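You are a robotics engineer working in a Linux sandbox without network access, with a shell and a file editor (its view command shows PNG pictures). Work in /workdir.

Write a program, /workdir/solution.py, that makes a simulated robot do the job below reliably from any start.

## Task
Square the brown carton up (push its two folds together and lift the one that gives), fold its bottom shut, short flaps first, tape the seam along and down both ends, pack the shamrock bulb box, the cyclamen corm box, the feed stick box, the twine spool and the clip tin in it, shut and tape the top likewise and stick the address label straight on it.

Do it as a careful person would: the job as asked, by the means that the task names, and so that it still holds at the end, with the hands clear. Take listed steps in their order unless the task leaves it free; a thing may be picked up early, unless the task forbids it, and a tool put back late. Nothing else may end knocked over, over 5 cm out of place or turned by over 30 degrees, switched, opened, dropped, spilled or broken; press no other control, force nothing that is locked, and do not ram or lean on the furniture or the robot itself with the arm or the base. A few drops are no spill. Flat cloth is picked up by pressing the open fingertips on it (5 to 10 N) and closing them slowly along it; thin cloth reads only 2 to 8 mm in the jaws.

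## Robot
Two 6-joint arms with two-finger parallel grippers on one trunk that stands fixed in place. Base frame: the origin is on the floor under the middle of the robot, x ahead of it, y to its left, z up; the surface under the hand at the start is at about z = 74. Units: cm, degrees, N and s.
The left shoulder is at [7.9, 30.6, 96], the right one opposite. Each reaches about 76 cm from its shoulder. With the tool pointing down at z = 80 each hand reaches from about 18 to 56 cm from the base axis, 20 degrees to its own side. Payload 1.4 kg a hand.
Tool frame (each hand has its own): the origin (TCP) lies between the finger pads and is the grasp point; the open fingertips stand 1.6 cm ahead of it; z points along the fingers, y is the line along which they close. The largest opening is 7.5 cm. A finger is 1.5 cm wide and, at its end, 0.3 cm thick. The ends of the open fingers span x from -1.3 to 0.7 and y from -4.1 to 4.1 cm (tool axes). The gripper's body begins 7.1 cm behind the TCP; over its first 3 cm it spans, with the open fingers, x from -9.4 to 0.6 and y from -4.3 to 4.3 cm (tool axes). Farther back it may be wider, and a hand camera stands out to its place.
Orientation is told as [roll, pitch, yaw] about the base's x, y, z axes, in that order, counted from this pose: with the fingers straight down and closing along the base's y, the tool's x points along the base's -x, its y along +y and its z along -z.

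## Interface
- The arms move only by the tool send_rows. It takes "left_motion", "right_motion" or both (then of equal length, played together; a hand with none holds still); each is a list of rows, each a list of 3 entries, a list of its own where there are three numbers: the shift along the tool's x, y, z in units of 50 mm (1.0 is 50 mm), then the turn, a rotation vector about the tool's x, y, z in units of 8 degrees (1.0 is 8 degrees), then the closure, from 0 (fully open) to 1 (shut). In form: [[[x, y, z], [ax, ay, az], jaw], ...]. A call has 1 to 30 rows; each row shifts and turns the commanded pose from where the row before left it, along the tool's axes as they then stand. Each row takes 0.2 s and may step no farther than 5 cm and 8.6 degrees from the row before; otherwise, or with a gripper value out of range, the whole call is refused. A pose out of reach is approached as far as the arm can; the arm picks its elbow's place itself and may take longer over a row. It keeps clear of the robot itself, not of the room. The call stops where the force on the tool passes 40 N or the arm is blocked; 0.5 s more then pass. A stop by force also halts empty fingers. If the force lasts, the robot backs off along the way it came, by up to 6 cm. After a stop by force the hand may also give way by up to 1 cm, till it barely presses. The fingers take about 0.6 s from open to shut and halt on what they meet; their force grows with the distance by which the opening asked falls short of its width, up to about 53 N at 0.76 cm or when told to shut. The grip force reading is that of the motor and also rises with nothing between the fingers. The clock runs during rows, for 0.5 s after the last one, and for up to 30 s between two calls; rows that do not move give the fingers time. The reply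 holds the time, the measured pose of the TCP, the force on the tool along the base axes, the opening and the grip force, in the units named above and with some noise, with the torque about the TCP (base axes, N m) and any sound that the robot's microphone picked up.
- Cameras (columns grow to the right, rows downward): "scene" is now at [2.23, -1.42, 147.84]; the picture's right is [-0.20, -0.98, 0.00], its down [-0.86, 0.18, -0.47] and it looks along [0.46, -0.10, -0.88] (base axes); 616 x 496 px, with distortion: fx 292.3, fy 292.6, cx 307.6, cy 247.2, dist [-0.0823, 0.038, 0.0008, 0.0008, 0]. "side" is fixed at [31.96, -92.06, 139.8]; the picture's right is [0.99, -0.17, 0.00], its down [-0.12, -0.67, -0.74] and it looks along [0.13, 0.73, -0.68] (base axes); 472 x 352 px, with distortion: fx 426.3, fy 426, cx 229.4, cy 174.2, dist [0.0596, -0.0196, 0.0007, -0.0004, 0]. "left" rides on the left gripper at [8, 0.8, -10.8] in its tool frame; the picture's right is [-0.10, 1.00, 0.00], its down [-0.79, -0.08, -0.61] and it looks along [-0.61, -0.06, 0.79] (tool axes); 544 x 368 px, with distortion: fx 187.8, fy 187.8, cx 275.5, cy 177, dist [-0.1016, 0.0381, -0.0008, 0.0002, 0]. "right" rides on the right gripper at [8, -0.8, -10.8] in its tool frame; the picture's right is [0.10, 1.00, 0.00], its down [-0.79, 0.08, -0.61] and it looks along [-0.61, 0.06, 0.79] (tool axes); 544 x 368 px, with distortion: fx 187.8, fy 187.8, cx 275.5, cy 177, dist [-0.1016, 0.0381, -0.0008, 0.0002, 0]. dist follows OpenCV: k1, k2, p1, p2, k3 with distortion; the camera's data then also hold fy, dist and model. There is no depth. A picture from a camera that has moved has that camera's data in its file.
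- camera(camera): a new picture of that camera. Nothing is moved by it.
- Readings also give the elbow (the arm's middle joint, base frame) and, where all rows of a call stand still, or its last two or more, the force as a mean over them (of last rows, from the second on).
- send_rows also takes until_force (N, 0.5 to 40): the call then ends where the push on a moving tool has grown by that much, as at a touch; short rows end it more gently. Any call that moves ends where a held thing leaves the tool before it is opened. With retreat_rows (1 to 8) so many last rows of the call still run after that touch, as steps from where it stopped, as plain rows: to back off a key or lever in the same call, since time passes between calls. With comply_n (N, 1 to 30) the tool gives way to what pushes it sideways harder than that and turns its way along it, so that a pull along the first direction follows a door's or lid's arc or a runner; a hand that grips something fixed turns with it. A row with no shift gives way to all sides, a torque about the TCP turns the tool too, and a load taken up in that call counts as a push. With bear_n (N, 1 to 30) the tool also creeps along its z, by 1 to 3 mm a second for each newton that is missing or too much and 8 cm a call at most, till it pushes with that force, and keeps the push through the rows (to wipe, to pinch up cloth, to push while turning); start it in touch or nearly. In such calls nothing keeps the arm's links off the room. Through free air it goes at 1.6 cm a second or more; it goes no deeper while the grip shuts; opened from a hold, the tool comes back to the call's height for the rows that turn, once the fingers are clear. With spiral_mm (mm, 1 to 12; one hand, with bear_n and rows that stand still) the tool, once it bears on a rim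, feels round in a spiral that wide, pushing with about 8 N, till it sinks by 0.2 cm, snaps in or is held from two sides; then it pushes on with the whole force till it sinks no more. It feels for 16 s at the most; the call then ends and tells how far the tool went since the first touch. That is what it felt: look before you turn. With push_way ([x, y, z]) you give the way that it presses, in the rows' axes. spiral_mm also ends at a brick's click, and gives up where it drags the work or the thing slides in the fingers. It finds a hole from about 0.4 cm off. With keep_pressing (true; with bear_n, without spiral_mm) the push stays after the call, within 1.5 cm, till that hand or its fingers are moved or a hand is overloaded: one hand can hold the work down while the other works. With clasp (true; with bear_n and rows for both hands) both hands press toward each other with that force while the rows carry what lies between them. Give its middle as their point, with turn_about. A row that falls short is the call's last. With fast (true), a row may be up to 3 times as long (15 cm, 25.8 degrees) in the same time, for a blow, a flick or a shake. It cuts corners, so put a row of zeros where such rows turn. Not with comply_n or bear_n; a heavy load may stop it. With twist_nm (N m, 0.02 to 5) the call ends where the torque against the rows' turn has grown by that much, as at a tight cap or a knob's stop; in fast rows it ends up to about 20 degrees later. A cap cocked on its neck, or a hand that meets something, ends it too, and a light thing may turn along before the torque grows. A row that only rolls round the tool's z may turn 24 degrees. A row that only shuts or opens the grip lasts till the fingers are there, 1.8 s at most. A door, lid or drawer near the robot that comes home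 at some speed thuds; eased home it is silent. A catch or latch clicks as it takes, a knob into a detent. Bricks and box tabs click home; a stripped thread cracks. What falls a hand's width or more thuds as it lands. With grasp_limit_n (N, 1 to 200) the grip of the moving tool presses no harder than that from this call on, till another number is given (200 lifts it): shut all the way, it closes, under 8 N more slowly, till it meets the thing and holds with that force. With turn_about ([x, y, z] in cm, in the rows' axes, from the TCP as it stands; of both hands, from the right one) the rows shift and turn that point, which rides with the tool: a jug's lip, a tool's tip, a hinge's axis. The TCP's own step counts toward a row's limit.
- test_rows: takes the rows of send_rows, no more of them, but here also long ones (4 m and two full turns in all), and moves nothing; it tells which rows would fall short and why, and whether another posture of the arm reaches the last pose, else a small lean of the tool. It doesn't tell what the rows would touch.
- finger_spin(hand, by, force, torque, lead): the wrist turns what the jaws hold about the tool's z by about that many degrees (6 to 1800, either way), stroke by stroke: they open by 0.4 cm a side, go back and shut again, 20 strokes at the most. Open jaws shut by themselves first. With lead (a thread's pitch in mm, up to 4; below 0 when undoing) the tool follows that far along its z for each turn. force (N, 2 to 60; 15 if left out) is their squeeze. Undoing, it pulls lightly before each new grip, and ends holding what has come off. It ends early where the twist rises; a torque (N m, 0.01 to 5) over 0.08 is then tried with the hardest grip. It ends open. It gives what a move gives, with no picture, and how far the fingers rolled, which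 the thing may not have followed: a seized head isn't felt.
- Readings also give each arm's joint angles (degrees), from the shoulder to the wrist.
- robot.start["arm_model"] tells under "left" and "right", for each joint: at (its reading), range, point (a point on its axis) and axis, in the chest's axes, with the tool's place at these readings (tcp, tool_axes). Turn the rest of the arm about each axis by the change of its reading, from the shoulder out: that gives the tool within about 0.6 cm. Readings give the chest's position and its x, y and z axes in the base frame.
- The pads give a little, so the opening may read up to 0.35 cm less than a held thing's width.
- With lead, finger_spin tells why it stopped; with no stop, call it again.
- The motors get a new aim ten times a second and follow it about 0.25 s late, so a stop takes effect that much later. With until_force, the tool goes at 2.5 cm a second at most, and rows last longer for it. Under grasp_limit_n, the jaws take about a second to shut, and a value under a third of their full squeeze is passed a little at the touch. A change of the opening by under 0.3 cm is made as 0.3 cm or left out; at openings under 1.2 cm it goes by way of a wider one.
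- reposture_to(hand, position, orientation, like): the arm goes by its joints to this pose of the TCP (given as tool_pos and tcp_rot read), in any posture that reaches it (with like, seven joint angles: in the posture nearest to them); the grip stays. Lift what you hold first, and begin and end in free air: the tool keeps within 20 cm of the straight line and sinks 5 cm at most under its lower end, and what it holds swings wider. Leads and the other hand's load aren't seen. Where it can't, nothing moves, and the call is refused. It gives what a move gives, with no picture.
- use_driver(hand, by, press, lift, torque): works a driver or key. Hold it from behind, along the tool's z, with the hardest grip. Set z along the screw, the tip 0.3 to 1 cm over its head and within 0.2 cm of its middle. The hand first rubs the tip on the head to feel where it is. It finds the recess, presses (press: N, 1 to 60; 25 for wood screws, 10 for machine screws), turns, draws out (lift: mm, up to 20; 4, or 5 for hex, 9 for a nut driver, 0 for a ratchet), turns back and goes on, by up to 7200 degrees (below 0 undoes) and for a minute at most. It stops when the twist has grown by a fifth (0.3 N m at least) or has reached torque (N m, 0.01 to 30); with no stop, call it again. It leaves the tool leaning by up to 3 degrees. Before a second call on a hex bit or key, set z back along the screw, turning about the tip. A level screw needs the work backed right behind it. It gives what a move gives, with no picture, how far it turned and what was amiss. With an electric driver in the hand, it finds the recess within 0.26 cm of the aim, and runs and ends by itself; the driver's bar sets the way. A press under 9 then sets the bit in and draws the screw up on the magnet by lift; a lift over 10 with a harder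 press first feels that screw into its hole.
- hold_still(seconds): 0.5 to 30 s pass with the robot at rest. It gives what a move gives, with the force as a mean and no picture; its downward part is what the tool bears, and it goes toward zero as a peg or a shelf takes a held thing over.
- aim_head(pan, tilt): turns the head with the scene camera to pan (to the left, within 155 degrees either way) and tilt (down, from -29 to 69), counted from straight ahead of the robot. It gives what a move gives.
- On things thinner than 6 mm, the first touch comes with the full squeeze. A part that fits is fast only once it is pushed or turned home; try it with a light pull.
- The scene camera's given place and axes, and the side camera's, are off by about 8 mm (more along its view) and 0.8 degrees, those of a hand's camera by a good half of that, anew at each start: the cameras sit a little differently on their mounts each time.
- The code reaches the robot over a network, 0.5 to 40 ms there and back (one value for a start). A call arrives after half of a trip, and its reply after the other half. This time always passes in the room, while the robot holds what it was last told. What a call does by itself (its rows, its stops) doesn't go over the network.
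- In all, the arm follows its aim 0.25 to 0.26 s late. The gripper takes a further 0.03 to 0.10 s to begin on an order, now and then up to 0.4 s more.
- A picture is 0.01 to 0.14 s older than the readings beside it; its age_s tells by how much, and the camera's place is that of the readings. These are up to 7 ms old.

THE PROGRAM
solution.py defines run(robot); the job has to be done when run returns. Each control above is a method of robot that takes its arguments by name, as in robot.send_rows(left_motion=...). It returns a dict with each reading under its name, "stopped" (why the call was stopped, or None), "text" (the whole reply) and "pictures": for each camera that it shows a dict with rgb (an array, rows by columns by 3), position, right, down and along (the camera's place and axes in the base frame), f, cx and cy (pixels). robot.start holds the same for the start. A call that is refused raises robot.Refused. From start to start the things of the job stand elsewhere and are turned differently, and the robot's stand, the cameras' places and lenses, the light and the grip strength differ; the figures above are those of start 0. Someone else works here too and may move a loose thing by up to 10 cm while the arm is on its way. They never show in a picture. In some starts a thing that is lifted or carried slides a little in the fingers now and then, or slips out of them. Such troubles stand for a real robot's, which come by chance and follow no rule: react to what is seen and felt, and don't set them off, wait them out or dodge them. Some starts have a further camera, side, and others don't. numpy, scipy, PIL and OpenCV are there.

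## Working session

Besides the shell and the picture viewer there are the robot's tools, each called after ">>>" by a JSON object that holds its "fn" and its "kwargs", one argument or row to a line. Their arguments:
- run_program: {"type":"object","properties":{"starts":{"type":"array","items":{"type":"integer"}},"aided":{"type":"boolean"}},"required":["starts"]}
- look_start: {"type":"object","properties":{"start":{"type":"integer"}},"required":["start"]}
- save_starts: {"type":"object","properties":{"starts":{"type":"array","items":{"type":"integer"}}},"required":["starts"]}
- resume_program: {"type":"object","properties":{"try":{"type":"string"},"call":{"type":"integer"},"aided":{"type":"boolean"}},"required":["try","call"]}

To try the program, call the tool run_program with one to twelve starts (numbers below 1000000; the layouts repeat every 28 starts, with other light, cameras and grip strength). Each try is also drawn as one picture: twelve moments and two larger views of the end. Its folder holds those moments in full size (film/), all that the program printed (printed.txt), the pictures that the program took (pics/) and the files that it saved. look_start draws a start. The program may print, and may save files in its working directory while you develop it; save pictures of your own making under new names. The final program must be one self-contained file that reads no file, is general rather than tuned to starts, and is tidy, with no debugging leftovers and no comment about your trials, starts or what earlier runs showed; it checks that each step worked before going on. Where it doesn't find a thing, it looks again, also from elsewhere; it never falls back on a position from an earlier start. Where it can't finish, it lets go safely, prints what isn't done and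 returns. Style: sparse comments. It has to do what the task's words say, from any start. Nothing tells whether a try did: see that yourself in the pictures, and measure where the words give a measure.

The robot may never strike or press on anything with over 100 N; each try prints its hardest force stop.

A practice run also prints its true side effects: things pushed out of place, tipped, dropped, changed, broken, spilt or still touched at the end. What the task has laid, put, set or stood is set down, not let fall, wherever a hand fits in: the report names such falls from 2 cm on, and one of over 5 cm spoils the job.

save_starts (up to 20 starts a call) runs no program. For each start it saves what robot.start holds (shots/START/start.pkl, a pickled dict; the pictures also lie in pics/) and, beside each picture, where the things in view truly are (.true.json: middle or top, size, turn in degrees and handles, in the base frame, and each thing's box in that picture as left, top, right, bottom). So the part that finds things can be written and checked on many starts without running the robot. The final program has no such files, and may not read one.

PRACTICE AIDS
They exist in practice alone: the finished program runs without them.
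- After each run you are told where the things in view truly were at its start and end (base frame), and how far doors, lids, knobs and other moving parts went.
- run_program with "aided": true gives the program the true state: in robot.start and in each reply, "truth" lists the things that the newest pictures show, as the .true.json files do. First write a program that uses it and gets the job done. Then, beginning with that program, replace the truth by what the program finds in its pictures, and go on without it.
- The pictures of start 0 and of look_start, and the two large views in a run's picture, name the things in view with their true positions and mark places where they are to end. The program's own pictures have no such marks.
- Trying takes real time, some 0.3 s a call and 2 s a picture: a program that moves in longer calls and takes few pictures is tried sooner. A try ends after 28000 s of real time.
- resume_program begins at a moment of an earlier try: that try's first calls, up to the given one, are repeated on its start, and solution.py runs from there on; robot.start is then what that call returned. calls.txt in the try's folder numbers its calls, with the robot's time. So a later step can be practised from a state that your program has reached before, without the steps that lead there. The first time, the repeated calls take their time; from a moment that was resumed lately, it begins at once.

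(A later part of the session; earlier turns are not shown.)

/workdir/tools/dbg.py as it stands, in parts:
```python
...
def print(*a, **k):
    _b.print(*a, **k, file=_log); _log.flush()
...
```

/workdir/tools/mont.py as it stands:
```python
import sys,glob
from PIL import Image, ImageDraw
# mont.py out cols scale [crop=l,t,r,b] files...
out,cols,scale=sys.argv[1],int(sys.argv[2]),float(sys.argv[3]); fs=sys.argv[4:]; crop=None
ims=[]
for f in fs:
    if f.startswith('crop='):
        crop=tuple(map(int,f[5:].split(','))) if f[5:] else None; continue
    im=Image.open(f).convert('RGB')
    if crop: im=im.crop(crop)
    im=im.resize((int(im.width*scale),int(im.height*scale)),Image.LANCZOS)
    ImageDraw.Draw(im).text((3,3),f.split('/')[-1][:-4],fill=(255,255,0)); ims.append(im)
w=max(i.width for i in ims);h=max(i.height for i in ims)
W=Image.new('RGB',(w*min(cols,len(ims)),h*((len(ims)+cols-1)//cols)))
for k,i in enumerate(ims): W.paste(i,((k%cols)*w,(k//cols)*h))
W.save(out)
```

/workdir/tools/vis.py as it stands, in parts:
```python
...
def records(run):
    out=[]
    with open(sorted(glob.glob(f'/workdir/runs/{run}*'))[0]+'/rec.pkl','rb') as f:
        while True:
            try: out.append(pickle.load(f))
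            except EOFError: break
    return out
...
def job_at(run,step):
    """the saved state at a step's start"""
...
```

```bash
cd /workdir && cat src/f_see.py
```

```text
def sample(image, pixels):
    pixels = np.asarray(pixels, np.float32)
    return cv2.remap(np.asarray(image, np.float32), pixels[..., 0], pixels[..., 1], cv2.INTER_LINEAR)


def prism(middle, radius, height, sides=16):
    ring = np.array([heading(a) for a in np.arange(sides) * 360 / sides]) * radius
    return np.vstack([middle + ring + Z * height / 2, middle + ring - Z * height / 2])


def hulls(cam, solids, z):
    """For each convex solid, its outline on the plane and the numbers of the corners that make it."""
    first = 0
    for solid in solids:
        flat = cam.cast(solid, z)[:, :2]
        order = cv2.convexHull(flat.astype(np.float32), returnPoints=False).ravel()
        yield flat[order], order + first
        first += len(solid)


def outline(cam, solids, step):
    """Points on the solids' common outline, as weights of their corners, with their pixels and outward normals."""
    corners = np.vstack(solids)
    shapes = list(hulls(cam, solids, TABLE))
    weights, outs = [], []
    for flat, order in shapes:
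        for a, b, edge in zip(order, np.roll(order, -1), np.roll(flat, -1, 0) - flat):
            shares = np.arange(0.5, np.linalg.norm(corners[a] - corners[b]) / step + 0.2)
            part = np.zeros((len(shares), len(corners)))
            part[:, b] = shares / max(len(shares), 1)
            part[:, a] = 1 - part[:, b]
            weights.append(part)
            outs.append(np.tile(unit([edge[1], -edge[0], 1e-9]), (len(shares), 1)))
    weights, outs = np.vstack(weights), np.vstack(outs)
    points = cam.cast(weights @ corners, TABLE)
    free = (points - cam.pos) @ cam.R[:, 2] > 3
    for flat, _ in shapes:
        edges, to = np.roll(flat, -1, 0) - flat, (points + outs * 0.3)[:, None, :2] - flat
        free &= (edges[:, 0] * to[..., 1] - edges[:, 1] * to[..., 0]).min(1) < 0
    pixels = cam.project(points)
    along = cam.project(points + np.cross(Z, outs) * 0.1) - pixels
    normals = along[:, ::-1] * (-1, 1) / (np.linalg.norm(along, axis=1, keepdims=True) + 1e-9)
    free &= ((pixels > 5) & (pixels < np.array(cam.rgb.shape[1::-1]) - 6)).all(1)
    return weights[free], pixels[free], normals[free]


def borders(cam, solids, inside, outside, reach, step):
    """Finds the step from one colour to the other within some pixels of the outline."""
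    weights, pixels, normals = outline(cam, solids, step)
    if not len(pixels):
        return weights, pixels, normals, 0
    span = np.arange(-reach - 5, reach + 5.1, 0.5)
    lines = pixels[:, None] + normals[:, None] * span[:, None]
    kernel = np.r_[np.ones(6), np.zeros(9)][None] / 6
    match = np.minimum(cv2.filter2D(sample(inside, lines), -1, kernel), cv2.filter2D(sample(outside, lines), -1, kernel[:, ::-1]))
    match *= np.abs(span) <= reach
    blend = cv2.filter2D(sample(outside, lines) - sample(inside, lines), -1, np.sign(np.arange(-4.0, 5))[None]) / 8
    rows, at = np.arange(len(pixels)), np.argmax((match > 0.7) * (2 + blend - 0.4 * np.abs(span) / reach), 1)
    found = match[rows, at] > 0.7
    colours = sample(cam.smooth, lines)[rows[:, None], np.clip(at[:, None] + np.arange(-6, 7), 0, len(span) - 1)]
    before, after = colours[:, :2].mean(1, keepdims=True), colours[:, -2:].mean(1, keepdims=True)
    shares = ((colours - after) * (before - after)).sum(2) / (((before - after) ** 2).sum(2) + 1e-6)
    offsets = span[at] + 0.5 * (np.clip(shares[:, 2:-2], 0, 1).sum(1) - 4.5)
    return weights[found], (pixels + normals * offsets[:, None])[found], normals[found], len(pixels)


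def misses(cam, solids, border):
    weights, pixels, normals, _ = border
    return ((cam.project(weights @ np.vstack(solids)) - pixels) * normals).sum(1)


def refine(cams, shape, guess, inside, spread, reaches=(5, 3, 2), step=0.5, outside=("table",)):
    """Fits the shape's values to its borders with the ground. Gives them, their deviations and the share of the outline seen."""
    values, spread = np.array(guess, float), np.array(spread, float)
    masks = [(cam.mask(*inside) & ~own_hand(cam), cam.mask(*outside) & ~cam.mask(*inside)) for cam in cams]
    for reach in reaches:
        found = [borders(cam, shape(values), *pair, reach, step) for cam, pair in zip(cams, masks)]
        for scale in (0.5 * reach, 0.25 * reach):
            trials = [shape(values + change) for change in np.vstack([0 * spread, np.diag(spread) * 0.002])]
            r, *moved = (np.concatenate([misses(cam, solids, border) for cam, border in zip(cams, found)]) for solids in trials)
            J = (np.array(moved) - r).T / 0.002
            weights = 0.5 / (1 + (r / scale) ** 2) ** 2
            cover = np.linalg.inv((J.T * weights) @ J + np.eye(len(values)))
            values = values - spread * (cover @ ((J.T * weights) @ r + (values - guess) / spread))
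    return values, spread * np.sqrt(np.diag(cover)), (np.abs(r) < 1.2).sum() / max(1, sum(border[3] for border in found))


def plan_view(cam, image, middle, half, z, cell):
    """The image as a map of the level plane: rows along x, columns along y."""
    steps = np.arange(-round(half / cell), round(half / cell) + 1) * cell
    points = np.stack(np.broadcast_arrays(middle[0] + steps[:, None], middle[1] + steps, z), -1)
    return sample(image, cam.project(points)) * ((points - cam.pos) @ cam.R[:, 2] > 3)


def search(cam, shape, guess, score, reach, turns, cell=0.4, rim=1.6):
    """The place (x, y, yaw) near the guess where the shape best covers what scores high and is rimmed by what scores low."""
    best = (-np.inf,)
    z = np.vstack(shape(guess))[:, 2].mean()
    size = np.linalg.norm(cam.cast(np.vstack(shape(guess)), z)[:, :2] - guess[:2], axis=1).max() + rim + 1
    seen, count = plan_view(cam, score, guess, size + reach, z, cell), round(size / cell)
    for yaw in guess[2] + np.asarray(turns):
        body = np.zeros((2 * count + 1,) * 2, np.uint8)
        for flat, _ in hulls(cam, shape(vec(*guess[:2], yaw)), z):
            cv2.fillConvexPoly(body, np.int32(((flat - guess[:2]) / cell + count)[:, ::-1] * 16), 1, shift=4)
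        around = cv2.dilate(body, cv2.getStructuringElement(cv2.MORPH_ELLIPSE, (2 * round(rim / cell) + 1,) * 2)) - body
        fits = cv2.matchTemplate(seen, np.float32(body / body.sum() - around / around.sum()), cv2.TM_CCORR)
        at = np.unravel_index(fits.argmax(), fits.shape)
        best = max(best, (fits.max(), *(guess[:2] + (np.array(at) - len(fits) // 2) * cell), yaw))
    return np.array(best[1:]), best[0]


def flat_carton(place):
    """The four panels of the folded tube, flaps and all; the place is that of the wall on the table."""
    ex, ey = heading(place[2]), heading(place[2] + 90)
    panels = ((-11.7, 0, 12.3, 0, 13.7), (12.3, 0, 29.2, 0.6, 13.3), (-11.7, 0.35, 5.3, 0.95, 13.3), (5.3, 0.95, 29.2, 0.95, 13.7))
    return [np.array([vec(*place[:2], TABLE + z + up) + ex * s + ey * w for s, z in (p[:2], p[2:4]) for w in (-p[4], p[4]) for up in (0, CARD)])
            for p in panels]


def table_box(front, left, thick=2.35):
    return Box((front + 35, left - 60, TABLE - thick / 2), np.eye(3), (70, 120, thick))


def own_hand(cam):
    """The part of a hand camera's picture that the hand may fill."""
    mask = np.zeros(cam.rgb.shape[:2], np.uint8)
    if cam.name in HANDS:
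        p, R = cam.reading
        fingers, body = hand_points(round(cam.opening, 1))
        seen = (cam.pos, cam.R)
        cam.pos, cam.R = cam.given
        for part in (*np.split(fingers, 2), body[body[:, 0] < 1]):
            cv2.fillConvexPoly(mask, cv2.convexHull(np.int32(cam.project(part @ R.T + p))), 1)
        cam.pos, cam.R = seen
    return cv2.dilate(mask, np.ones((21, 21))) > 0


ARM_SPREAD = vec(0.8, 0.25, 0.25, 2.5, 2.5, 2.5, 1.0, 1.0, 0.5, 0.4, 0.4, 0.4, 0.4, 0.4, 0.4)
HEAD_SPREAD = vec(0.7, 0.7, 0.7, 0.8, 0.8, 1.2)


def calibrate(rig, cams, table, flat, reaches):
    """Fits the errors of the head and the arms to the outlines of the table and the flat carton in all pictures."""
    parts = {"scene": slice(5, 11), "left": slice(11, 26), "right": slice(26, 41)}
    spread = np.r_[np.full(5, 20.0), HEAD_SPREAD, ARM_SPREAD, ARM_SPREAD]
    mean = np.r_[table, flat, np.zeros(36)]
    values = np.r_[table, flat, rig.head_error, rig.arms["left"].errors, rig.arms["right"].errors]
    masks = []
    for cam in cams:
        green, card, free = cam.mask("table"), cam.mask("card"), ~own_hand(cam)
        masks.append([(green, ~green & ~card & free), (card, green)])

    def shapes(v):
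        return [table_box(*v[:2]).corners()], flat_carton(v[2:5])

    def residuals(cam, found, v):
        rig.place(cam, v[parts[cam.name]])
        return np.concatenate([misses(cam, solids, border) for solids, border in zip(shapes(v), found)])

    for reach in reaches:
        found = [[borders(rig.place(cam, values[parts[cam.name]]), solids, *pair, reach, step)
                  for solids, pair, step in zip(shapes(values), pairs, (2, 1))] for cam, pairs in zip(cams, masks)]
        for scale in reach * vec(0.8, 0.4, 0.2):
            normal, slope = np.diag(spread ** -2.0), (values - mean) / spread ** 2
            for cam, border in zip(cams, found):
                used = np.r_[0:5, parts[cam.name]]
                r = residuals(cam, border, values)
                J = np.column_stack([residuals(cam, border, values + step) - r for step in np.eye(41)[used] * 0.01]) / 0.01
                weights = 1 / (1 + (r / scale) ** 2) ** 2 / (1 + scale ** 2)
                # No picture counts for more than the arm's play allows.
                play = J[:, -6:] * 0.1
                W = np.diag(weights) - (play.T * weights).T @ np.linalg.solve(np.eye(6) + (play.T * weights) @ play, play.T * weights)
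                normal[np.ix_(used, used)] += J.T @ W @ J
                slope[used] += J.T @ W @ r
            values = values - np.linalg.solve(normal, slope)
    rig.head_error = values[parts["scene"]]
    for h in HANDS:
        rig.arms[h].errors = values[parts[h]]
        rig.sync(h)
    for cam in cams:
        rig.place(cam)
    return values[:2], values[2:5]


def find_table(cam):
    """The x of the table's front edge and the y of its left one."""
    score = np.float32(cam.mask("table"))
    return search(cam, lambda place: [table_box(*(place[:2] + (-35, 60))).corners()], vec(62, -22, 0), score, 25, [0], 0.5, 4)[0][:2] + (-35, 60)


def find_flat(cam):
    score = np.float32(cam.mask("card")) - cam.mask("table")
    place, fit = search(cam, flat_carton, vec(45, -20, -90), score, 24, np.arange(-45, 46, 3), 0.6, 2.4)
    return place if fit > 1.1 else None


ITEMS = {"shamrock bulb box": ("green", (7.5, 4.8, 4.0)), "cyclamen corm box": ("pink", (7.5, 4.8, 4.0)),
         "feed stick box": ("blue", (9.0, 4.2, 2.4)), "twine spool": ("tan", (4.8, 4.8, 3.8)), "clip tin": ("yellow", (5.4, 5.4, 3.0))}
ROUND = ("twine spool", "clip tin")
LABEL = vec(11.4, 7.6, 0.02)
ROLLER = vec(14.15, -5.05, 0)


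def covered(cam, solids, grow=0):
    """The pixels that the solids fill."""
    mask = np.zeros(cam.rgb.shape[:2], np.uint8)
    for flat, _ in hulls(cam, solids, TABLE):
        rim = edge_points(np.c_[flat, np.full(len(flat), TABLE)], True, 2)
        cv2.fillPoly(mask, [np.int32(np.clip(cam.project(rim), -2000, 2000) * 16)], 1, shift=4)
    return cv2.dilate(mask, np.ones((2 * grow + 1,) * 2)) > 0


def arms_in_view(rig, cam):
    solids = []
    for hand in set(HANDS) - {cam.name}:
        p, R = rig.pose(hand)
        fingers, body = hand_points(round(rig.opening(hand), 1))
        solids += [part @ R.T + p for part in (*np.split(fingers, 2), body)]
        balls = [prism(middle, radius, 1.5 * radius, 8) for middle, radius in zip(*arm_balls(hand, rig.arms[hand].joints(p, R)))]
        solids += [np.vstack(pair) for pair in zip(balls, balls[1:])]
    return covered(cam, [solid for solid in solids if solid[:, 2].max() < cam.pos[2] - 3], 1)


def locate(cam, shapes, guess, reach, turns, colours, others=(), ignore=None, least=0.6, cell=0.4):
    """Looks for a thing of these colours on the table. Gives its place and the number of the shape that fits best, or None twice."""
    free = ~own_hand(cam) if ignore is None else ~own_hand(cam) & ~ignore
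    rough = np.float32((cam.mask(*colours) - 0.3 * cam.mask("table")) * free)
    score = rough + np.float32(0.7 * cam.mask(*others, *colours) * free)
    best = (0, None, None)
    for number, shape in enumerate(shapes):
        place, _ = search(cam, shape, np.array(guess, float), rough, reach, turns, cell * 1.5)
        place, fit = search(cam, shape, vec(*place[:2], guess[2]), score, 3.5, turns, cell)
        scale = np.clip(cam.K[0, 0] / np.linalg.norm(cam.pos - vec(*place[:2], TABLE)), 3, 8)
        place, _, seen = refine([cam], shape, place, colours + others, (1.5, 1.5, 10), (scale, 3, 2))
        body = covered(cam, shape(place))
        filled = (cam.mask(*colours) & body & free).sum() / max(1, (body & free).sum())
        if seen > 0.2 and filled > least and seen + fit - 0.05 * number > best[0]:
            best = (seen + fit - 0.05 * number, place, number)
    return best[1:]


def item_shape(size):
    length, width, height = size
    if length == width:
        solid = prism(0 * Z, length / 2, height)
    elif length == height:
        solid = prism(0 * Z, length / 2, width) @ turn(X, 90)
    else:
        solid = Box(0 * Z, np.eye(3), size).corners()
    return lambda place: [solid @ turn(Z, place[2]).T + vec(*place[:2], TABLE + height / 2)]


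def find_item(cam, name, near, reach, ignore=None, tumbled=False):
    """One that has tumbled may lie on its side."""
    colour, (a, b, c) = ITEMS[name]
    sizes = [(a, b, c), (a, c, b)][:1 + tumbled]
    turns = [0] if a == b and not tumbled else np.arange(-90, 90, 7.5)
    others, least = (("white", "print"), 0.12) if colour == "green" else (("white",), 0.3)
    place, face = locate(cam, map(item_shape, sizes), vec(*near[:2], 0), reach, turns, (colour,), others, ignore, least)
    return None if place is None else Item(name, vec(*place[:2], TABLE + sizes[face][2] / 2), place[2], sizes[face])


def gun_solids(middle, axes):
    """The handle, the roll, and the tape from there to the roller."""
    handle = Box((-8.8, -1.65, 0), np.eye(3), (13.1, 2.3, 3.3)).corners()
    nose = np.vstack([prism(ROLLER, 1.25, 4.8, 12), prism(vec(8, 3.8, 0), 0.1, 4.8, 3)])
    return [part @ axes.T + middle for part in (handle, prism(vec(3.9, 1, 0), 5.25, 4.8, 24), nose)]


def lying_gun(place):
    return vec(*place[:2], TABLE + 2.9), turn(Z, place[2])


def find_gun(cam, near, reach, ignore=None):
    """From close above, only a part of the gun shows, so it has to lie about as expected."""
    most = 30 if cam.name in HANDS and reach < 20 else 180
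    return locate(cam, [lambda place: gun_solids(*lying_gun(place))[:2]], near, reach, np.arange(-most, most + 1, 5), ("red", "tape"), ("warm",), ignore, 0.4)[0]


def find_roller(cam, middle, axes):
    """The roller of the gun that is held about so, or None."""
    def gun(v):
        tilted = axes @ from_rotvec(vec(0, *v[3:]))
        return middle + axes @ v[:3], tilted

    inside, ground = ("red", "tape"), ("table", "white", "grey")
    score = cv2.GaussianBlur(np.float32(cam.mask(*inside)) - cam.mask(*ground), (0, 0), 1)
    points = np.vstack(gun_solids(middle, axes)[1:])
    aside = max(np.arange(-3, 3.1, 0.5), key=lambda t: sample(score, cam.project(points + axes[:, 2] * t)[None]).sum() - abs(t))
    values, _, seen = refine([cam], lambda v: gun_solids(*gun(v)), (0, 0, aside, 0, 0), inside, (0.6, 0.6, 2, 4, 3), (8, 5, 3, 2), 0.3, ground)
    middle, axes = gun(values)
    return middle + axes @ ROLLER if seen > 0.2 else None


def feeder_boxes(place, under=0.0):
    """The place is that of the label, which points away from the robot."""
    top, axes = vec(*place[:2], TABLE + 7.5), turn(Z, place[2])
    return {"feeder": Box(top + axes @ vec(2.85, 0, -3.75), axes, (10.7, 11.8, 7.5)), "feeder label": Box(top - Z * under / 2, axes, LABEL + Z * under)}


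def feeder_shape(place):
    return [box.corners() for box in feeder_boxes(place).values()]


def find_feeder(cam, near, reach, ignore=None):
    return locate(cam, [feeder_shape], near, reach, np.arange(-45, 46, 5), ("grey", "white"), (), ignore)[0]


def label_strip(pinch, way, dip, droop):
    """The label as it hangs from the fingertips, in four flat pieces."""
    ahead, across = heading(way), heading(way + 90) * LABEL[1] / 2
    dips = dip + droop * vec(0, 0.55, 0.9, 1)
    steps = vec(1.8, 3.2, 3.2, 3.2)[:, None] * (np.outer(cos(dips), ahead) - np.outer(sin(dips), Z))
    joints = pinch - steps[0] + np.cumsum(np.vstack([0 * Z, steps]), 0)
    return [np.array([a + across, a - across, b + across, b - across]) for a, b in zip(joints, joints[1:])]


def find_label(cam, pinch, way, dip=0.0, droop=0.0):
    """The point 1.8 cm from the label's near end, and its direction; None where it is not seen."""
    def shape(v):
        return label_strip(vec(*v[:2], pinch[2]), v[2], dip, v[3])

    ground = ("table", "card", "tape")
    score = np.float32(cam.mask("white")) - 0.5 * cam.mask(*ground)
    place, fit = search(cam, lambda p: shape(np.r_[p, droop]), vec(*pinch[:2], way), score, 2.5, np.arange(-24, 25, 4), 0.25, 1.0)
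    values, _, seen = refine([cam], shape, np.r_[place, droop], ("white",), (1, 1, 8, droop / 4 + 1e-3), (4, 3, 2), 0.3, ground)
    return (vec(*values[:2], pinch[2]), values[2]) if fit > 0.5 and seen > 0.3 else None


def poster_box(place):
    axes = turn(Z, place[2]) @ turn(Y, 27)
    return Box(vec(*place[:2], TABLE) + axes @ vec(0.2, 0, 14.85), axes, (0.4, 42, 29.7))


def find_poster(cam, table):
    def shape(place):
        return [poster_box(place).corners()]

    score = np.float32(cam.mask("white")) - cam.mask("table")
    place, _ = search(cam, shape, vec(table[0] + 45, table[1] - 60, 0), score, 20, np.arange(-24, 25, 3), 0.6)
    return refine([cam], shape, place, ("grey", "white"), (2, 2, 4))[0]


def mislit(cam, carton):
    """The share of the carton that looks wrong: only what faces up is bright, and tape lies along the seam. It tells like outlines apart."""
    panels = carton.panels()
    pixels = 2 * np.argwhere((cam.mask("card", "tape") & covered(cam, [box.corners() for box in panels]))[::2, ::2])
    if not len(pixels):
        return 1.0
    rays, depths = cam.rays(pixels[:, ::-1]), []
    for box in panels:
        start, ways = (cam.pos - box.middle) @ box.axes, rays @ box.axes
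        far = -start[2] / ways[:, 2]
        depths.append(np.where((np.abs(start + ways * far[:, None])[:, :2] < box.half[:2] + 0.3).all(1), far, 1e3))
    ups = np.array([box.axes[2, 2] for box in panels])[np.argmin(depths, 0)]
    aside = np.abs((cam.pos + rays * np.min(depths, 0)[:, None] - carton.middle) @ carton.axes[:, 1])
    light, tape = cam.tone[(*pixels.T, 2)], cam.mask("tape")[tuple(pixels.T)]
    return np.where(tape, 2 * (aside > 4.5), ((ups > 0.7) & (light < -0.1)) | ((ups < 0.3) & (light > 0.05))).mean()


def track(cam, guess, reach, turns, shear):
    """The carton on the table near the guess, the share of its outline that is seen, and the share that the picture denies."""
    def carton(v):
        return guess.but(middle=vec(*v[:2], 0), axes=turn(Z, v[2]) @ guess.axes, shear=max(guess.shear + v[3], 1.0)).on_table()

    def shape(v):
        return [box.corners() for box in carton(v).panels()]

    card, table = cam.mask("card", "tape"), cam.mask("table")
    angles = np.linspace(-turns, turns, 2 * round(turns / 3) + 1)
    place, _ = search(cam, lambda p: shape(np.r_[p, 0]), vec(*guess.middle[:2], 0), np.float32(card) - table, reach, angles)
    values, _, seen = refine([cam], shape, np.r_[place, 0], ("card", "tape"), (2, 2, 6, shear + 1e-3), (10, 6, 3, 2), 0.7)
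    _, pixels, normals = outline(cam, shape(values), 0.7)
    inner, outer = (pixels[:, None] + normals[:, None] * side * np.arange(3, 9)[:, None] for side in (-1, 1))
    body = covered(cam, shape(values))
    wrong = (sample(table & body, inner).min(1) > 0.5) | (sample(card & ~body, outer).min(1) > 0.5)
    return carton(values), seen, wrong.mean()
```

```bash
cd /workdir && cat tools/vis.py && tail -20 runs/107_start13/printed.txt | cut -c1-400 && python3 tools/mont.py v/a.png 3 2 crop=200,150,480,400 runs/107_start13/pics/*scene.png
```

```text
import json,sys,glob,pickle
import numpy as np, cv2
from PIL import Image, ImageDraw
for _f in sorted(glob.glob('/workdir/src/*.py')): exec(open(_f).read())
np.set_printoptions(precision=2,suppress=True,linewidth=200)
def load(f):
    d=json.load(open(f[:-4]+'.json')); d['rgb']=np.array(Image.open(f).convert('RGB')); return Camera(d)
def tri(obs):
    A=np.zeros((3,3));b=np.zeros(3)
    for c,px in obs:
        d=unit(c.rays(np.array(px,float))); M=np.eye(3)-np.outer(d,d); A+=M;b+=M@c.pos
    p=np.linalg.solve(A,b)
    return p,[np.round(c.project(p)-px,1) for c,px in obs]
def ortho(c,o,ex,ey,w,h,res=0.1):
    u,v=np.meshgrid(np.arange(0,w,res),np.arange(0,h,res))
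    px=c.project(o+u[...,None]*ex+v[...,None]*ey).astype(np.float32)
    return cv2.remap(c.rgb,px[...,0],px[...,1],cv2.INTER_CUBIC)
def records(run):
    out=[]
    with open(sorted(glob.glob(f'/workdir/runs/{run}*'))[0]+'/rec.pkl','rb') as f:
        while True:
            try: out.append(pickle.load(f))
            except EOFError: break
    return out
def cam_of(rec,name=None):
    P=rec[2]['pictures']; d=dict(P[name] if name else list(P.values())[0]); d['rgb']=cv2.imdecode(d['rgb'],1); return Camera(d)
def thing(rec,name):
    for t in rec[2].get('truth',[]):
        if t['name']==name: return t
def pose_of(rec,h): return np.array(rec[2][h+'_tool_pos']),rpy(*rec[2][h+'_tcp_rot'])
def replay(run):
    """rig + cameras of a recorded run (no calibration applied)"""
    rs=records(run)
    class FR: start=dict(rs[0][2])
    rig=Rig(FR()); cams=[]
    for i,r in enumerate(rs[1:],1):
        if r[0]=='camera':
            name=r[1]['camera']; c=cam_of(r); c.name,c.given,c.truth,c.n=name,(c.pos,c.R),{t['name']:t for t in r[2].get('truth',[])},i
            if name in HANDS: c.reading,c.opening=rig.reading(name),rig.opening(name)
            cams.append(c)
        elif 'left_tool_pos' in r[2]: rig.last=r[2]
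    return rig,cams
def draw(cam,solids,im=None,col=(255,255,0),pts=None):
    im=cam.rgb.copy() if im is None else im
    for p in outline(cam,solids,.5)[1]: im[int(p[1]+.5),int(p[0]+.5)]=col
    if pts is not None:
        for p in pts: im[int(p[1]+.5),int(p[0]+.5)]=(255,0,0)
    return im
def save(ims,cols,scale=1,f='a'):
    ims=[cv2.resize(i,None,fx=scale,fy=scale,interpolation=cv2.INTER_AREA if scale<1 else cv2.INTER_NEAREST) for i in ims]; h=max(i.shape[0] for i in ims); w=max(i.shape[1] for i in ims)
    ims=[np.pad(i,((0,h-i.shape[0]),(0,w-i.shape[1]),(0,0))) for i in ims]; ims+=[0*ims[0]]*(-len(ims)%cols)
    Image.fromarray(np.vstack([np.hstack(ims[i:i+cols]) for i in range(0,len(ims),cols)])).save(f'/workdir/v/{f}.png')
def calibrated(run):
    rig,cams=replay(run); sc=cams[0]; tb=find_table(sc); fl=find_flat(sc)
    use=[sc]+[c for c in cams if c.name=='left'][:6]+[c for c in cams if c.name=='right'][:6]
    tb,fl=calibrate(rig,[sc],tb,fl,(8,4,3))
    if len(use)>1: tb,fl=calibrate(rig,use,tb,fl,(30,20,10,5,3))
    for c in cams: rig.place(c)
    return rig,cams,tb,fl
sys.path.insert(0,'/workdir/tools'); from layouts import layout
def true_flat(n):
    t=layout(n)['brown carton inside']; true=vec(*t['top'][:2],0)+heading(t['yaw']+90)*4.5; true[2]=t['yaw']; return true
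def shot(n):
    class FR: start=pickle.load(open(f'/workdir/shots/{n}/start.pkl','rb'))
    rig=Rig(FR()); c=Camera(FR.start['pictures']['scene']); c.name,c.given='scene',(c.pos,c.R)
    tb=find_table(c); fl=true_flat(n); tb,fl=calibrate(rig,[c],tb,fl,(10,6,4,3)); return rig,c,tb,fl
def to_seen(n,fl,p):
    t=true_flat(n); return turn(Z,fl[2]-t[2])@(vec(*p)-vec(*t[:2],0))+vec(*fl[:2],0)
def fit_truth(truth,guess):
    obs=[];a=guess.shear;fl=guess.flaps.copy();W=('front','right','back','left')
    for t in truth.values():
        w=t['name'].split()
        if t['name']=='brown carton': obs.append((None,0,t['centre']))
        elif 'carton' in w and w[-1]=='wall':
            obs.append((None,W.index(w[2]),t['centre'])); a=180-t['now'] if w[2]=='back' else t['now']
        elif 'carton' in w and w[-1]=='flap':
            e=int(w[3]=='top'); fl[e,W.index(w[2])]=t['now']; obs.append((e,W.index(w[2]),t['pivot']))
    if len(obs)<3: return None
    def make(x): return Carton(guess.middle+x[:3],from_rotvec(x[3:6])@guess.axes,a,fl)
    def f(x):
        c=make(x); return np.r_[np.concatenate([(c.wall(i)[0] if e is None else c.flap(e,i)[0])-p for e,i,p in obs]),x*.002]
    return make(least_squares(f,np.zeros(6)).x)
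def state_of(run):
    f=sorted(glob.glob(f'/workdir/runs/{run}*/state*.pkl'),key=lambda f:int(f.split('state')[-1][:-4]))[-1]; return pickle.load(open(f,'rb'))
def placed(run):
    """cameras of a run with the run's own calibration"""
    rig,cams=replay(run); st=state_of(run); rig.head_error=st['rig']['head_error']
    for h in HANDS: rig.arms[h].errors=st['rig']['arms'][h]['errors']
    return rig,[rig.place(c) for c in cams]
def crop(cam,im,p,r=110):
    u,v=cam.project(np.array(p,float)).astype(int); return im[max(v-r,0):v+r,max(u-r,0):u+r]
def job_at(run,step):
    """the saved state at a step's start"""
    d=sorted(glob.glob(f'/workdir/runs/{run}*'))[0]; K={c.__name__:c for c in (Box,Carton,Item,Arm)}
    def live(o):
        if isinstance(o,dict) and '__kind' in o:
            x=object.__new__(K[o['__kind']]); x.__dict__.update({k:live(v) for k,v in o.items() if k!='__kind'}); return x
        if isinstance(o,dict): return {k:live(v) for k,v in o.items()}
        if type(o) in (list,tuple): return type(o)(live(v) for v in o)
        return o
    s=[x for x in (live(pickle.load(open(f,'rb'))) for f in glob.glob(d+'/state*.pkl')) if x['step']==step][0]
    rs=records(run)
    class FR: start=dict(rs[0][2])
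    J=Job(FR()); vars(J).update(s['job']); vars(J.rig).update(s['rig']); vars(J.room).update(s['room']); return J,rs
```

View /workdir/v/a.png

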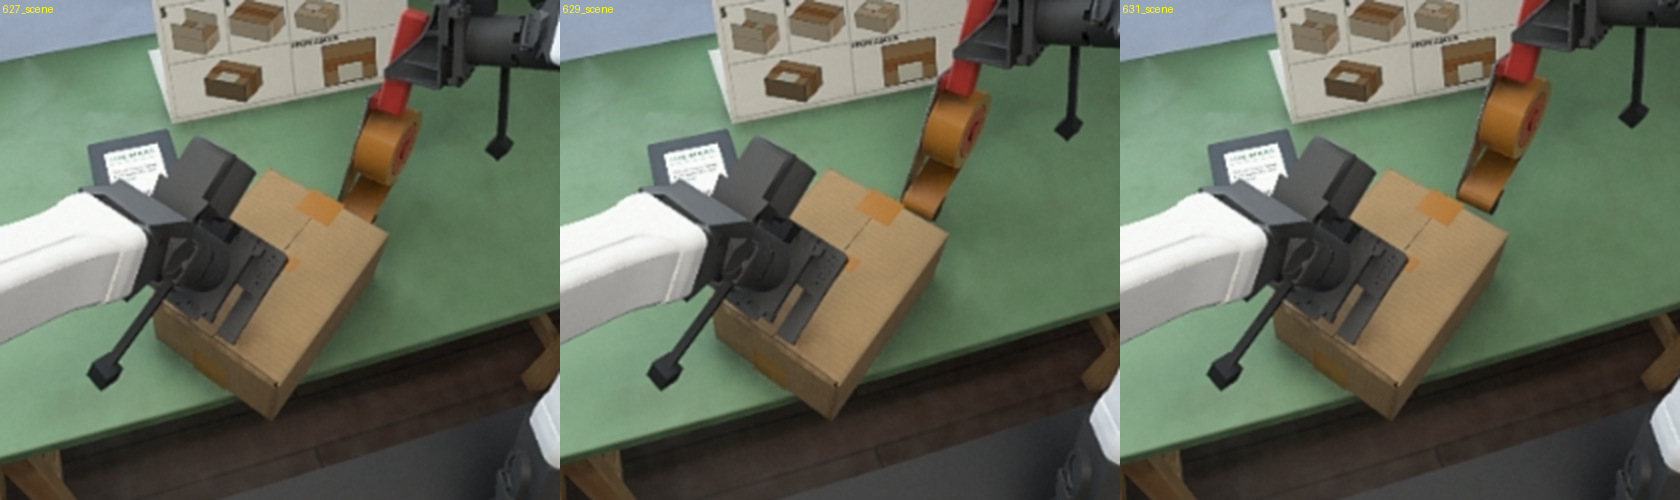

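```bash
cd /workdir && tail -12 runs/107_start13/log.txt | cut -c1-600; cat > /tmp/t3.py <<'E'
exec(open('/workdir/tools/vis.py').read())
J,rs0=job_at('104_start13',10)
rs=records('107_start13'); print(len(rs),[r[0] for r in rs[-8:]])
for r in rs[-6:]:
    print(r[0], r[2].get('right_tool_pos'), [t for t in r[2].get('truth',[]) if 'gun' in t['name']])
E
python3 /tmp/t3.py; cat src/b_rig.py
```

```text
10
     >> #564  heard: snap, rip, snap
#565 1411s <module> | r p[ 54.3 -39.7  96.5] e[-1.7  0.6 -3.4] a5 F[-2.  2. -3.] o2.18
#566 1412s <module> | r p[ 54.3 -39.7  96.5] e[-1.8  0.5 -3.4] a5 F[-0.  0. -3.] o2.18
{'name': 'red tape gun', 'centre': [54.0, -39.4, 88.2], 'size': [30.7, 12.5, 5.8], 'yaw': 145.0, 'tilt': 85, 'foot_top_z': [71.6, 104.9], 'handles': [[55.1, -39.6, 97.7]]}
#568 1413s <module> | r p[ 55.7 -41.3  98.1] e[-1.6  0.5 -3.8] a5 F[-2.  3. -4.] o2.18
{'name': 'red tape gun', 'centre': [55.4, -41.0, 89.8], 'size': [30.7, 12.5, 5.8], 'yaw': 145.0, 'tilt': 85, 'foot_top_z': [73.1, 106.4], 'handles': [[56.6, -41.1, 99.2]]}
#570 1416s <module> | r p[ 54.4 -39.3 102.1] e[-1.   0.2 -3.9] a5 F[ 2. -2. -4.] o2.18
{'name': 'red tape gun', 'centre': [54.1, -39.2, 93.7], 'size': [30.7, 12.5, 5.8], 'yaw': 145.0, 'tilt': 85, 'foot_top_z': [77.0, 110.3], 'handles': [[55.3, -39.4, 103.1]]}
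9 ['send_rows', 'send_rows', 'send_rows', 'camera', 'send_rows', 'camera', 'send_rows', 'camera']
send_rows [53.76, -40.37, 98.24] [{'name': 'red tape gun', 'centre': [54.0, -39.4, 88.2], 'size': [30.7, 12.5, 5.8], 'yaw': 145.0, 'tilt': 85, 'foot_top_z': [71.6, 104.9], 'handles': [[55.1, -39.6, 97.7]]}]
camera None [{'name': 'red tape gun', 'centre': [54.0, -39.4, 88.2], 'size': [30.7, 12.5, 5.8], 'yaw': 145.0, 'tilt': 85, 'foot_top_z': [71.6, 104.9], 'handles': [[55.1, -39.6, 97.7]]}]
send_rows [55.16, -42.0, 99.82] [{'name': 'red tape gun', 'centre': [55.4, -41.0, 89.8], 'size': [30.7, 12.5, 5.8], 'yaw': 145.0, 'tilt': 85, 'foot_top_z': [73.1, 106.4], 'handles': [[56.6, -41.1, 99.2]]}]
camera None [{'name': 'red tape gun', 'centre': [55.4, -41.0, 89.8], 'size': [30.7, 12.5, 5.8], 'yaw': 145.0, 'tilt': 85, 'foot_top_z': [73.1, 106.4], 'handles': [[56.6, -41.1, 99.2]]}]
send_rows [53.87, -39.86, 103.83] [{'name': 'red tape gun', 'centre': [54.1, -39.2, 93.7], 'size': [30.7, 12.5, 5.8], 'yaw': 145.0, 'tilt': 85, 'foot_top_z': [77.0, 110.3], 'handles': [[55.3, -39.4, 103.1]]}]
camera None [{'name': 'red tape gun', 'centre': [54.1, -39.2, 93.7], 'size': [30.7, 12.5, 5.8], 'yaw': 145.0, 'tilt': 85, 'foot_top_z': [77.0, 110.3], 'handles': [[55.3, -39.4, 103.1]]}]


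class Failed(Exception):
    pass


# Ranges of log(green / red), log(green / blue) and log brightness, counted from the table's colour.
COLOURS = {
    "table": ((-0.12, 0.11), (-0.15, 0.15), (-1.6, 0.45)),
    "green": ((0.12, 1.0), (-0.08, 0.7), (-2.0, 0.6)),
    "pink": ((-1.5, -0.38), (-1.2, -0.27), (-1.5, 1.0)),
    "blue": ((-0.14, 0.8), (-1.3, -0.32), (-2.0, 0.8)),
    "yellow": ((-0.4, -0.1), (0.25, 2.0), (-1.2, 0.9)),
    "tan": ((-0.58, -0.3), (0.0, 0.36), (-1.0, 0.7)),
    "white": ((-0.36, -0.12), (-0.34, -0.03), (0.15, 1.2)),
    "grey": ((-0.36, -0.05), (-0.5, -0.14), (-3.0, 1.2)),
    "card": ((-0.62, -0.24), (-0.08, 0.42), (-1.3, 0.6)),
    "tape": ((-1.2, -0.45), (0.42, 2.0), (-1.6, 0.5)),
    "red": ((-3.0, -0.85), (-0.6, 0.3), (-2.0, 0.5)),
    "warm": ((-3.0, -0.4), (-0.7, 2.0), (-2.0, 1.0)),
}


class Camera:
    def __init__(self, data):
        self.rgb = np.ascontiguousarray(data["rgb"])
        self.pos = np.array(data["position"], float)
        axes = np.column_stack([data["right"], data["down"], data["along"]])
        self.R = Rotation.from_matrix(axes).as_matrix()
        self.K = np.array([[data["f"], 0, data["cx"]], [0, data.get("fy", data["f"]), data["cy"]], [0, 0, 1]])
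        self.dist = np.array(data.get("dist", np.zeros(5)), float)
        self.smooth = cv2.GaussianBlur(self.rgb.astype(np.float32), (0, 0), 0.7) + 4
        red, green, blue = cv2.split(np.log(self.smooth))
        tone = np.dstack([green - red, green - blue, (red + green + blue) / 3])
        table = tone[(np.abs(tone[..., 0] - 0.23) < 0.13) & (np.abs(tone[..., 1] - 0.22) < 0.12) & (tone[..., 2] > 4)]
        self.tone = tone - (np.median(table, 0) if len(table) > 3000 else (0.23, 0.21, 4.9))

    def mask(self, *colours):
        return np.any([self.printed() if name == "print" else cv2.inRange(self.tone, *zip(*COLOURS[name])) for name in colours], 0)

    def printed(self):
        """Fine white print on green, which blurs to the table's colour."""
        light, table = self.tone[..., 2], self.mask("table")
        grain = cv2.GaussianBlur(np.abs(light - cv2.medianBlur(light, 5)), (0, 0), 1.5)
        return table & (light > -0.25) & (grain > 0.012 + 1.5 * np.median(grain[table]))

    def project(self, points):
        c = (np.asarray(points, float) - self.pos) @ self.R
        depth = np.maximum(c[..., 2], 1e-3)
        x, y = np.clip(c[..., 0] / depth, -4, 4), np.clip(c[..., 1] / depth, -4, 4)
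        k1, k2, p1, p2, k3 = self.dist
        r2 = x * x + y * y
        k = np.polyval([k3, k2, k1, 1], np.minimum(r2, 4))
        u = x * k + 2 * p1 * x * y + p2 * (r2 + 2 * x * x)
        v = y * k + p1 * (r2 + 2 * y * y) + 2 * p2 * x * y
        return np.stack([u * self.K[0, 0] + self.K[0, 2], v * self.K[1, 1] + self.K[1, 2]], -1)

    def rays(self, pixels):
        px = np.asarray(pixels, float)
        stop = (cv2.TERM_CRITERIA_COUNT, 20, 0)
        xy = cv2.undistortPointsIter(px.reshape(-1, 1, 2), self.K, self.dist, None, None, stop).reshape(px.shape)
        return np.concatenate([xy, np.ones(px.shape[:-1] + (1,))], -1) @ self.R.T

    def on_plane(self, pixels, point, normal=Z):
        if np.ndim(point) == 0:
            point = Z * point
        d = self.rays(pixels)
        return self.pos + d * (((point - self.pos) @ normal) / (d @ normal))[..., None]

    def cast(self, points, z):
        """Where the points appear on a level plane."""
        d = points - self.pos
        return self.pos + d * ((z - self.pos[2]) / np.minimum(d[..., 2:], -0.5))


GIVE = np.degrees(1 / vec(80, 80, 80, 10, 10, 10))
SCATTER = np.diag(vec(0.22, 0.22, 0.22, 0.38, 0.38, 0.38) ** 2)
NO_PUSH = (np.zeros(3), np.zeros(3))


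class Arm:
    """One arm's errors (joint zeros, base shift, camera mount) and the load that bends it."""

    def __init__(self, hand):
        self.hand = hand
        self.errors = np.zeros(15)
        self.weight = NO_PUSH

    def true_pose(self, p, R, errors=None):
        errors = self.errors if errors is None else errors
        _, _, p, R = chain(self.hand, solve_arm(self.hand, p, R)[0] + errors[:6])
        return p + errors[6:9], R

    def joints(self, p, R):
        return solve_arm(self.hand, p - self.errors[6:9], R)[0]

    def command(self, p, R, push):
        """The pose to ask for so that the tool comes to p, R, pushing with (force, point in the tool)."""
        q = self.joints(p, R)
        torque = np.zeros(6)
        for force, point in (self.weight, (-push[0], push[1])):
            torque += joint_torques(self.hand, q, p - self.errors[6:9] + R @ point, force)
        return chain(self.hand, q - self.errors[:6] - GIVE * torque)[2:]

    def reach(self, p, R, push=NO_PUSH):
        """How many degrees the nearest joint stays from its limit."""
        plain = margin(self.hand, p - self.errors[6:9], R)
        return plain if plain < -5 else min(plain + 6, margin(self.hand, *self.command(p, R, push)))


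class Rig:
    """Turns way points in true coordinates into rows."""

    def __init__(self, robot):
        self.robot = robot
        self.last = robot.start
        self.arms = {h: Arm(h) for h in HANDS}
        self.head_error = np.zeros(6)
        self.heard = ""
        self.cmd = {h: self.reading(h) for h in HANDS}
        self.doubts = {h: (self.cmd[h][0], 0 * SCATTER) for h in HANDS}
        self.goal = {}
        for h in HANDS:
            self.sync(h, 0.0)

    def sync(self, hand, jaw=None):
        self.goal[hand] = [*self.pose(hand), self.goal[hand][2] if jaw is None else jaw, NO_PUSH]

    def settle(self, hand):
        """Near its limits the robot changes its aim, at times without saying so. A Kalman filter follows that from rests in free air."""
        if self.arms[hand].weight[0].any():
            return
        (p0, R0), (p, R), (at, doubt) = self.cmd[hand], self.reading(hand), self.doubts[hand]
        lever = np.eye(6)
        lever[:3, 3:] = np.radians(np.cross(np.eye(3), p - at)).T
        doubt, miss = lever @ doubt @ lever.T + 0.025 * SCATTER, np.r_[p - p0, rotvec(R @ R0.T)]
        if miss @ np.linalg.solve(doubt + SCATTER, miss) > 22:
            doubt = doubt + 25 * SCATTER
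        gain = doubt @ np.linalg.inv(doubt + SCATTER)
        self.cmd[hand] = p0 + gain[:3] @ miss, from_rotvec(gain[3:] @ miss) @ R0
        self.doubts[hand] = p, doubt - gain @ doubt

    def reading(self, hand):
        return np.array(self.last[hand + "_tool_pos"], float), rpy(*self.last[hand + "_tcp_rot"])

    def pose(self, hand):
        return self.arms[hand].true_pose(*self.reading(hand))

    def opening(self, hand):
        return self.last[hand + "_opening"]

    def force(self, hand):
        return np.array(self.last.get(hand + "_mean force", self.last[hand + "_ft_force"]), float)

    def look(self, name):
        cam = Camera(self.robot.camera(camera=name)["pictures"][name])
        cam.name, cam.given = name, (cam.pos, cam.R)
        if name in HANDS:
            cam.reading, cam.opening = self.reading(name), self.opening(name)
        return self.place(cam)

    def place(self, cam, errors=None):
        pos, R = cam.given
        if cam.name in HANDS:
            errors = self.arms[cam.name].errors if errors is None else errors
            p0, R0 = cam.reading
            p1, R1 = self.arms[cam.name].true_pose(p0, R0, errors)
            cam.pos = p1 + R1 @ (R0.T @ (pos - p0) + errors[12:])
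            cam.R = R1 @ from_rotvec(errors[9:12]) @ R0.T @ R
        elif cam.name == "scene":
            errors = self.head_error if errors is None else errors
            cam.pos, cam.R = pos + R @ errors[3:], R @ from_rotvec(errors[:3])
        return cam

    def wait(self, seconds):
        self.last = self.robot.hold_still(seconds=seconds)

    def head(self, pan, tilt):
        self.last = self.robot.aim_head(pan=float(pan), tilt=float(tilt))

    def follow(self, paths, step=3.0, spin=7.0, **options):
        """paths: for each hand a list of (position, axes, jaw, push); None keeps the value before."""
        now = {h: self.goal[h] for h in paths}
        tracks = {h: [] for h in paths}
        for i in range(max(map(len, paths.values()))):
            goal, count = {}, 1
            for h, path in paths.items():
                given = (tuple(path[i]) if i < len(path) else ()) + (None,) * 4
                goal[h] = [now[h][k] if given[k] is None else given[k] for k in range(4)]
                far = max(np.linalg.norm(goal[h][0] - now[h][0]), np.linalg.norm(goal[h][0] - now[h][0] + 0.4 * (goal[h][3][0] - now[h][3][0]))) / step
                round_ = np.linalg.norm(rotvec(now[h][1].T @ goal[h][1])) / spin
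                count = max(count, int(np.ceil(max(far, round_) - 1e-6)))
            for h in paths:
                (p0, R0, _, f0), (p1, R1, jaw, f1) = now[h], goal[h]
                twist = rotvec(R0.T @ R1)
                for s in np.arange(1, count + 1) / count:
                    push = (f0[0] + (f1[0] - f0[0]) * s, f1[1] if f1[0].any() else f0[1])
                    tracks[h].append([p0 + (p1 - p0) * s, R0 @ from_rotvec(twist * s), jaw, push])
                now[h] = goal[h]
        return self.play(tracks, options)

    def play(self, tracks, options):
        """Gives False where the arms were stopped, or fell well short of a pose."""
        rows, stations = {h: [] for h in tracks}, []
        at = {h: self.cmd[h] for h in tracks}
        length = len(next(iter(tracks.values())))
        for i in range(length):
            to = {h: reachable(h, *self.arms[h].command(t[i][0], t[i][1], t[i][3]), t[i][3][1]) for h, t in tracks.items()}
            shift, twist = {h: to[h][0] - at[h][0] for h in tracks}, {h: rotvec(at[h][1].T @ to[h][1]) for h in tracks}
            count = int(max(max(np.linalg.norm(shift[h]) / 4.9, np.linalg.norm(twist[h]) / 8.4) for h in tracks)) + 1
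            for _ in range(count):
                for h, (p, R) in at.items():
                    rows[h].append([(R.T @ shift[h] / count / 5).tolist(), (twist[h] / count / 8).tolist(), float(tracks[h][i][2])])
                at = {h: (p + shift[h] / count, R @ from_rotvec(twist[h] / count)) for h, (p, R) in at.items()}
                stations.append((i, at))
            at = to
        chunk = int(np.ceil(len(stations) / np.ceil(len(stations) / 30)))
        for i in range(0, len(stations), chunk):
            self.last = self.robot.send_rows(**{h + "_motion": r[i:i + chunk] for h, r in rows.items()}, **options)
            self.heard += self.last.get("heard", "")
            if self.last["stopped"] or "out of reach" in self.last["text"]:
                short = re.search(r"row (\d+): [^;]*; short by ([\d.]+) cm and ([\d.]+) degrees", self.last["text"])
                row, far, askew = map(float, short.groups()) if short and not self.last["stopped"] else (1, np.inf, np.inf)
                done, asked = stations[i + int(row) - 1]
                for h in HANDS if self.last["stopped"] else tracks:
                    p, R = self.reading(h)
                    pressing = h in asked and np.linalg.norm(asked[h][0] - p) > far + 0.7
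                    self.cmd[h], self.doubts[h] = asked[h] if pressing else (p, R), (p, 10 * SCATTER)
                for h in tracks:
                    self.sync(h, rows[h][i:i + chunk][-1][2])
                if far > 2.5 or askew > 10:
                    return False
                return self.play({h: t[done + 1:] for h, t in tracks.items()}, options) if done + 1 < length else self.arrive(tracks)
        self.cmd.update(at)
        return self.arrive(tracks)

    def arrive(self, tracks):
        self.goal.update({h: track[-1] for h, track in tracks.items()})
        return True

    def move(self, hand, p=None, R=None, jaw=None, push=None, **options):
        return self.follow({hand: [(p, R, jaw, push)]}, **options)
```

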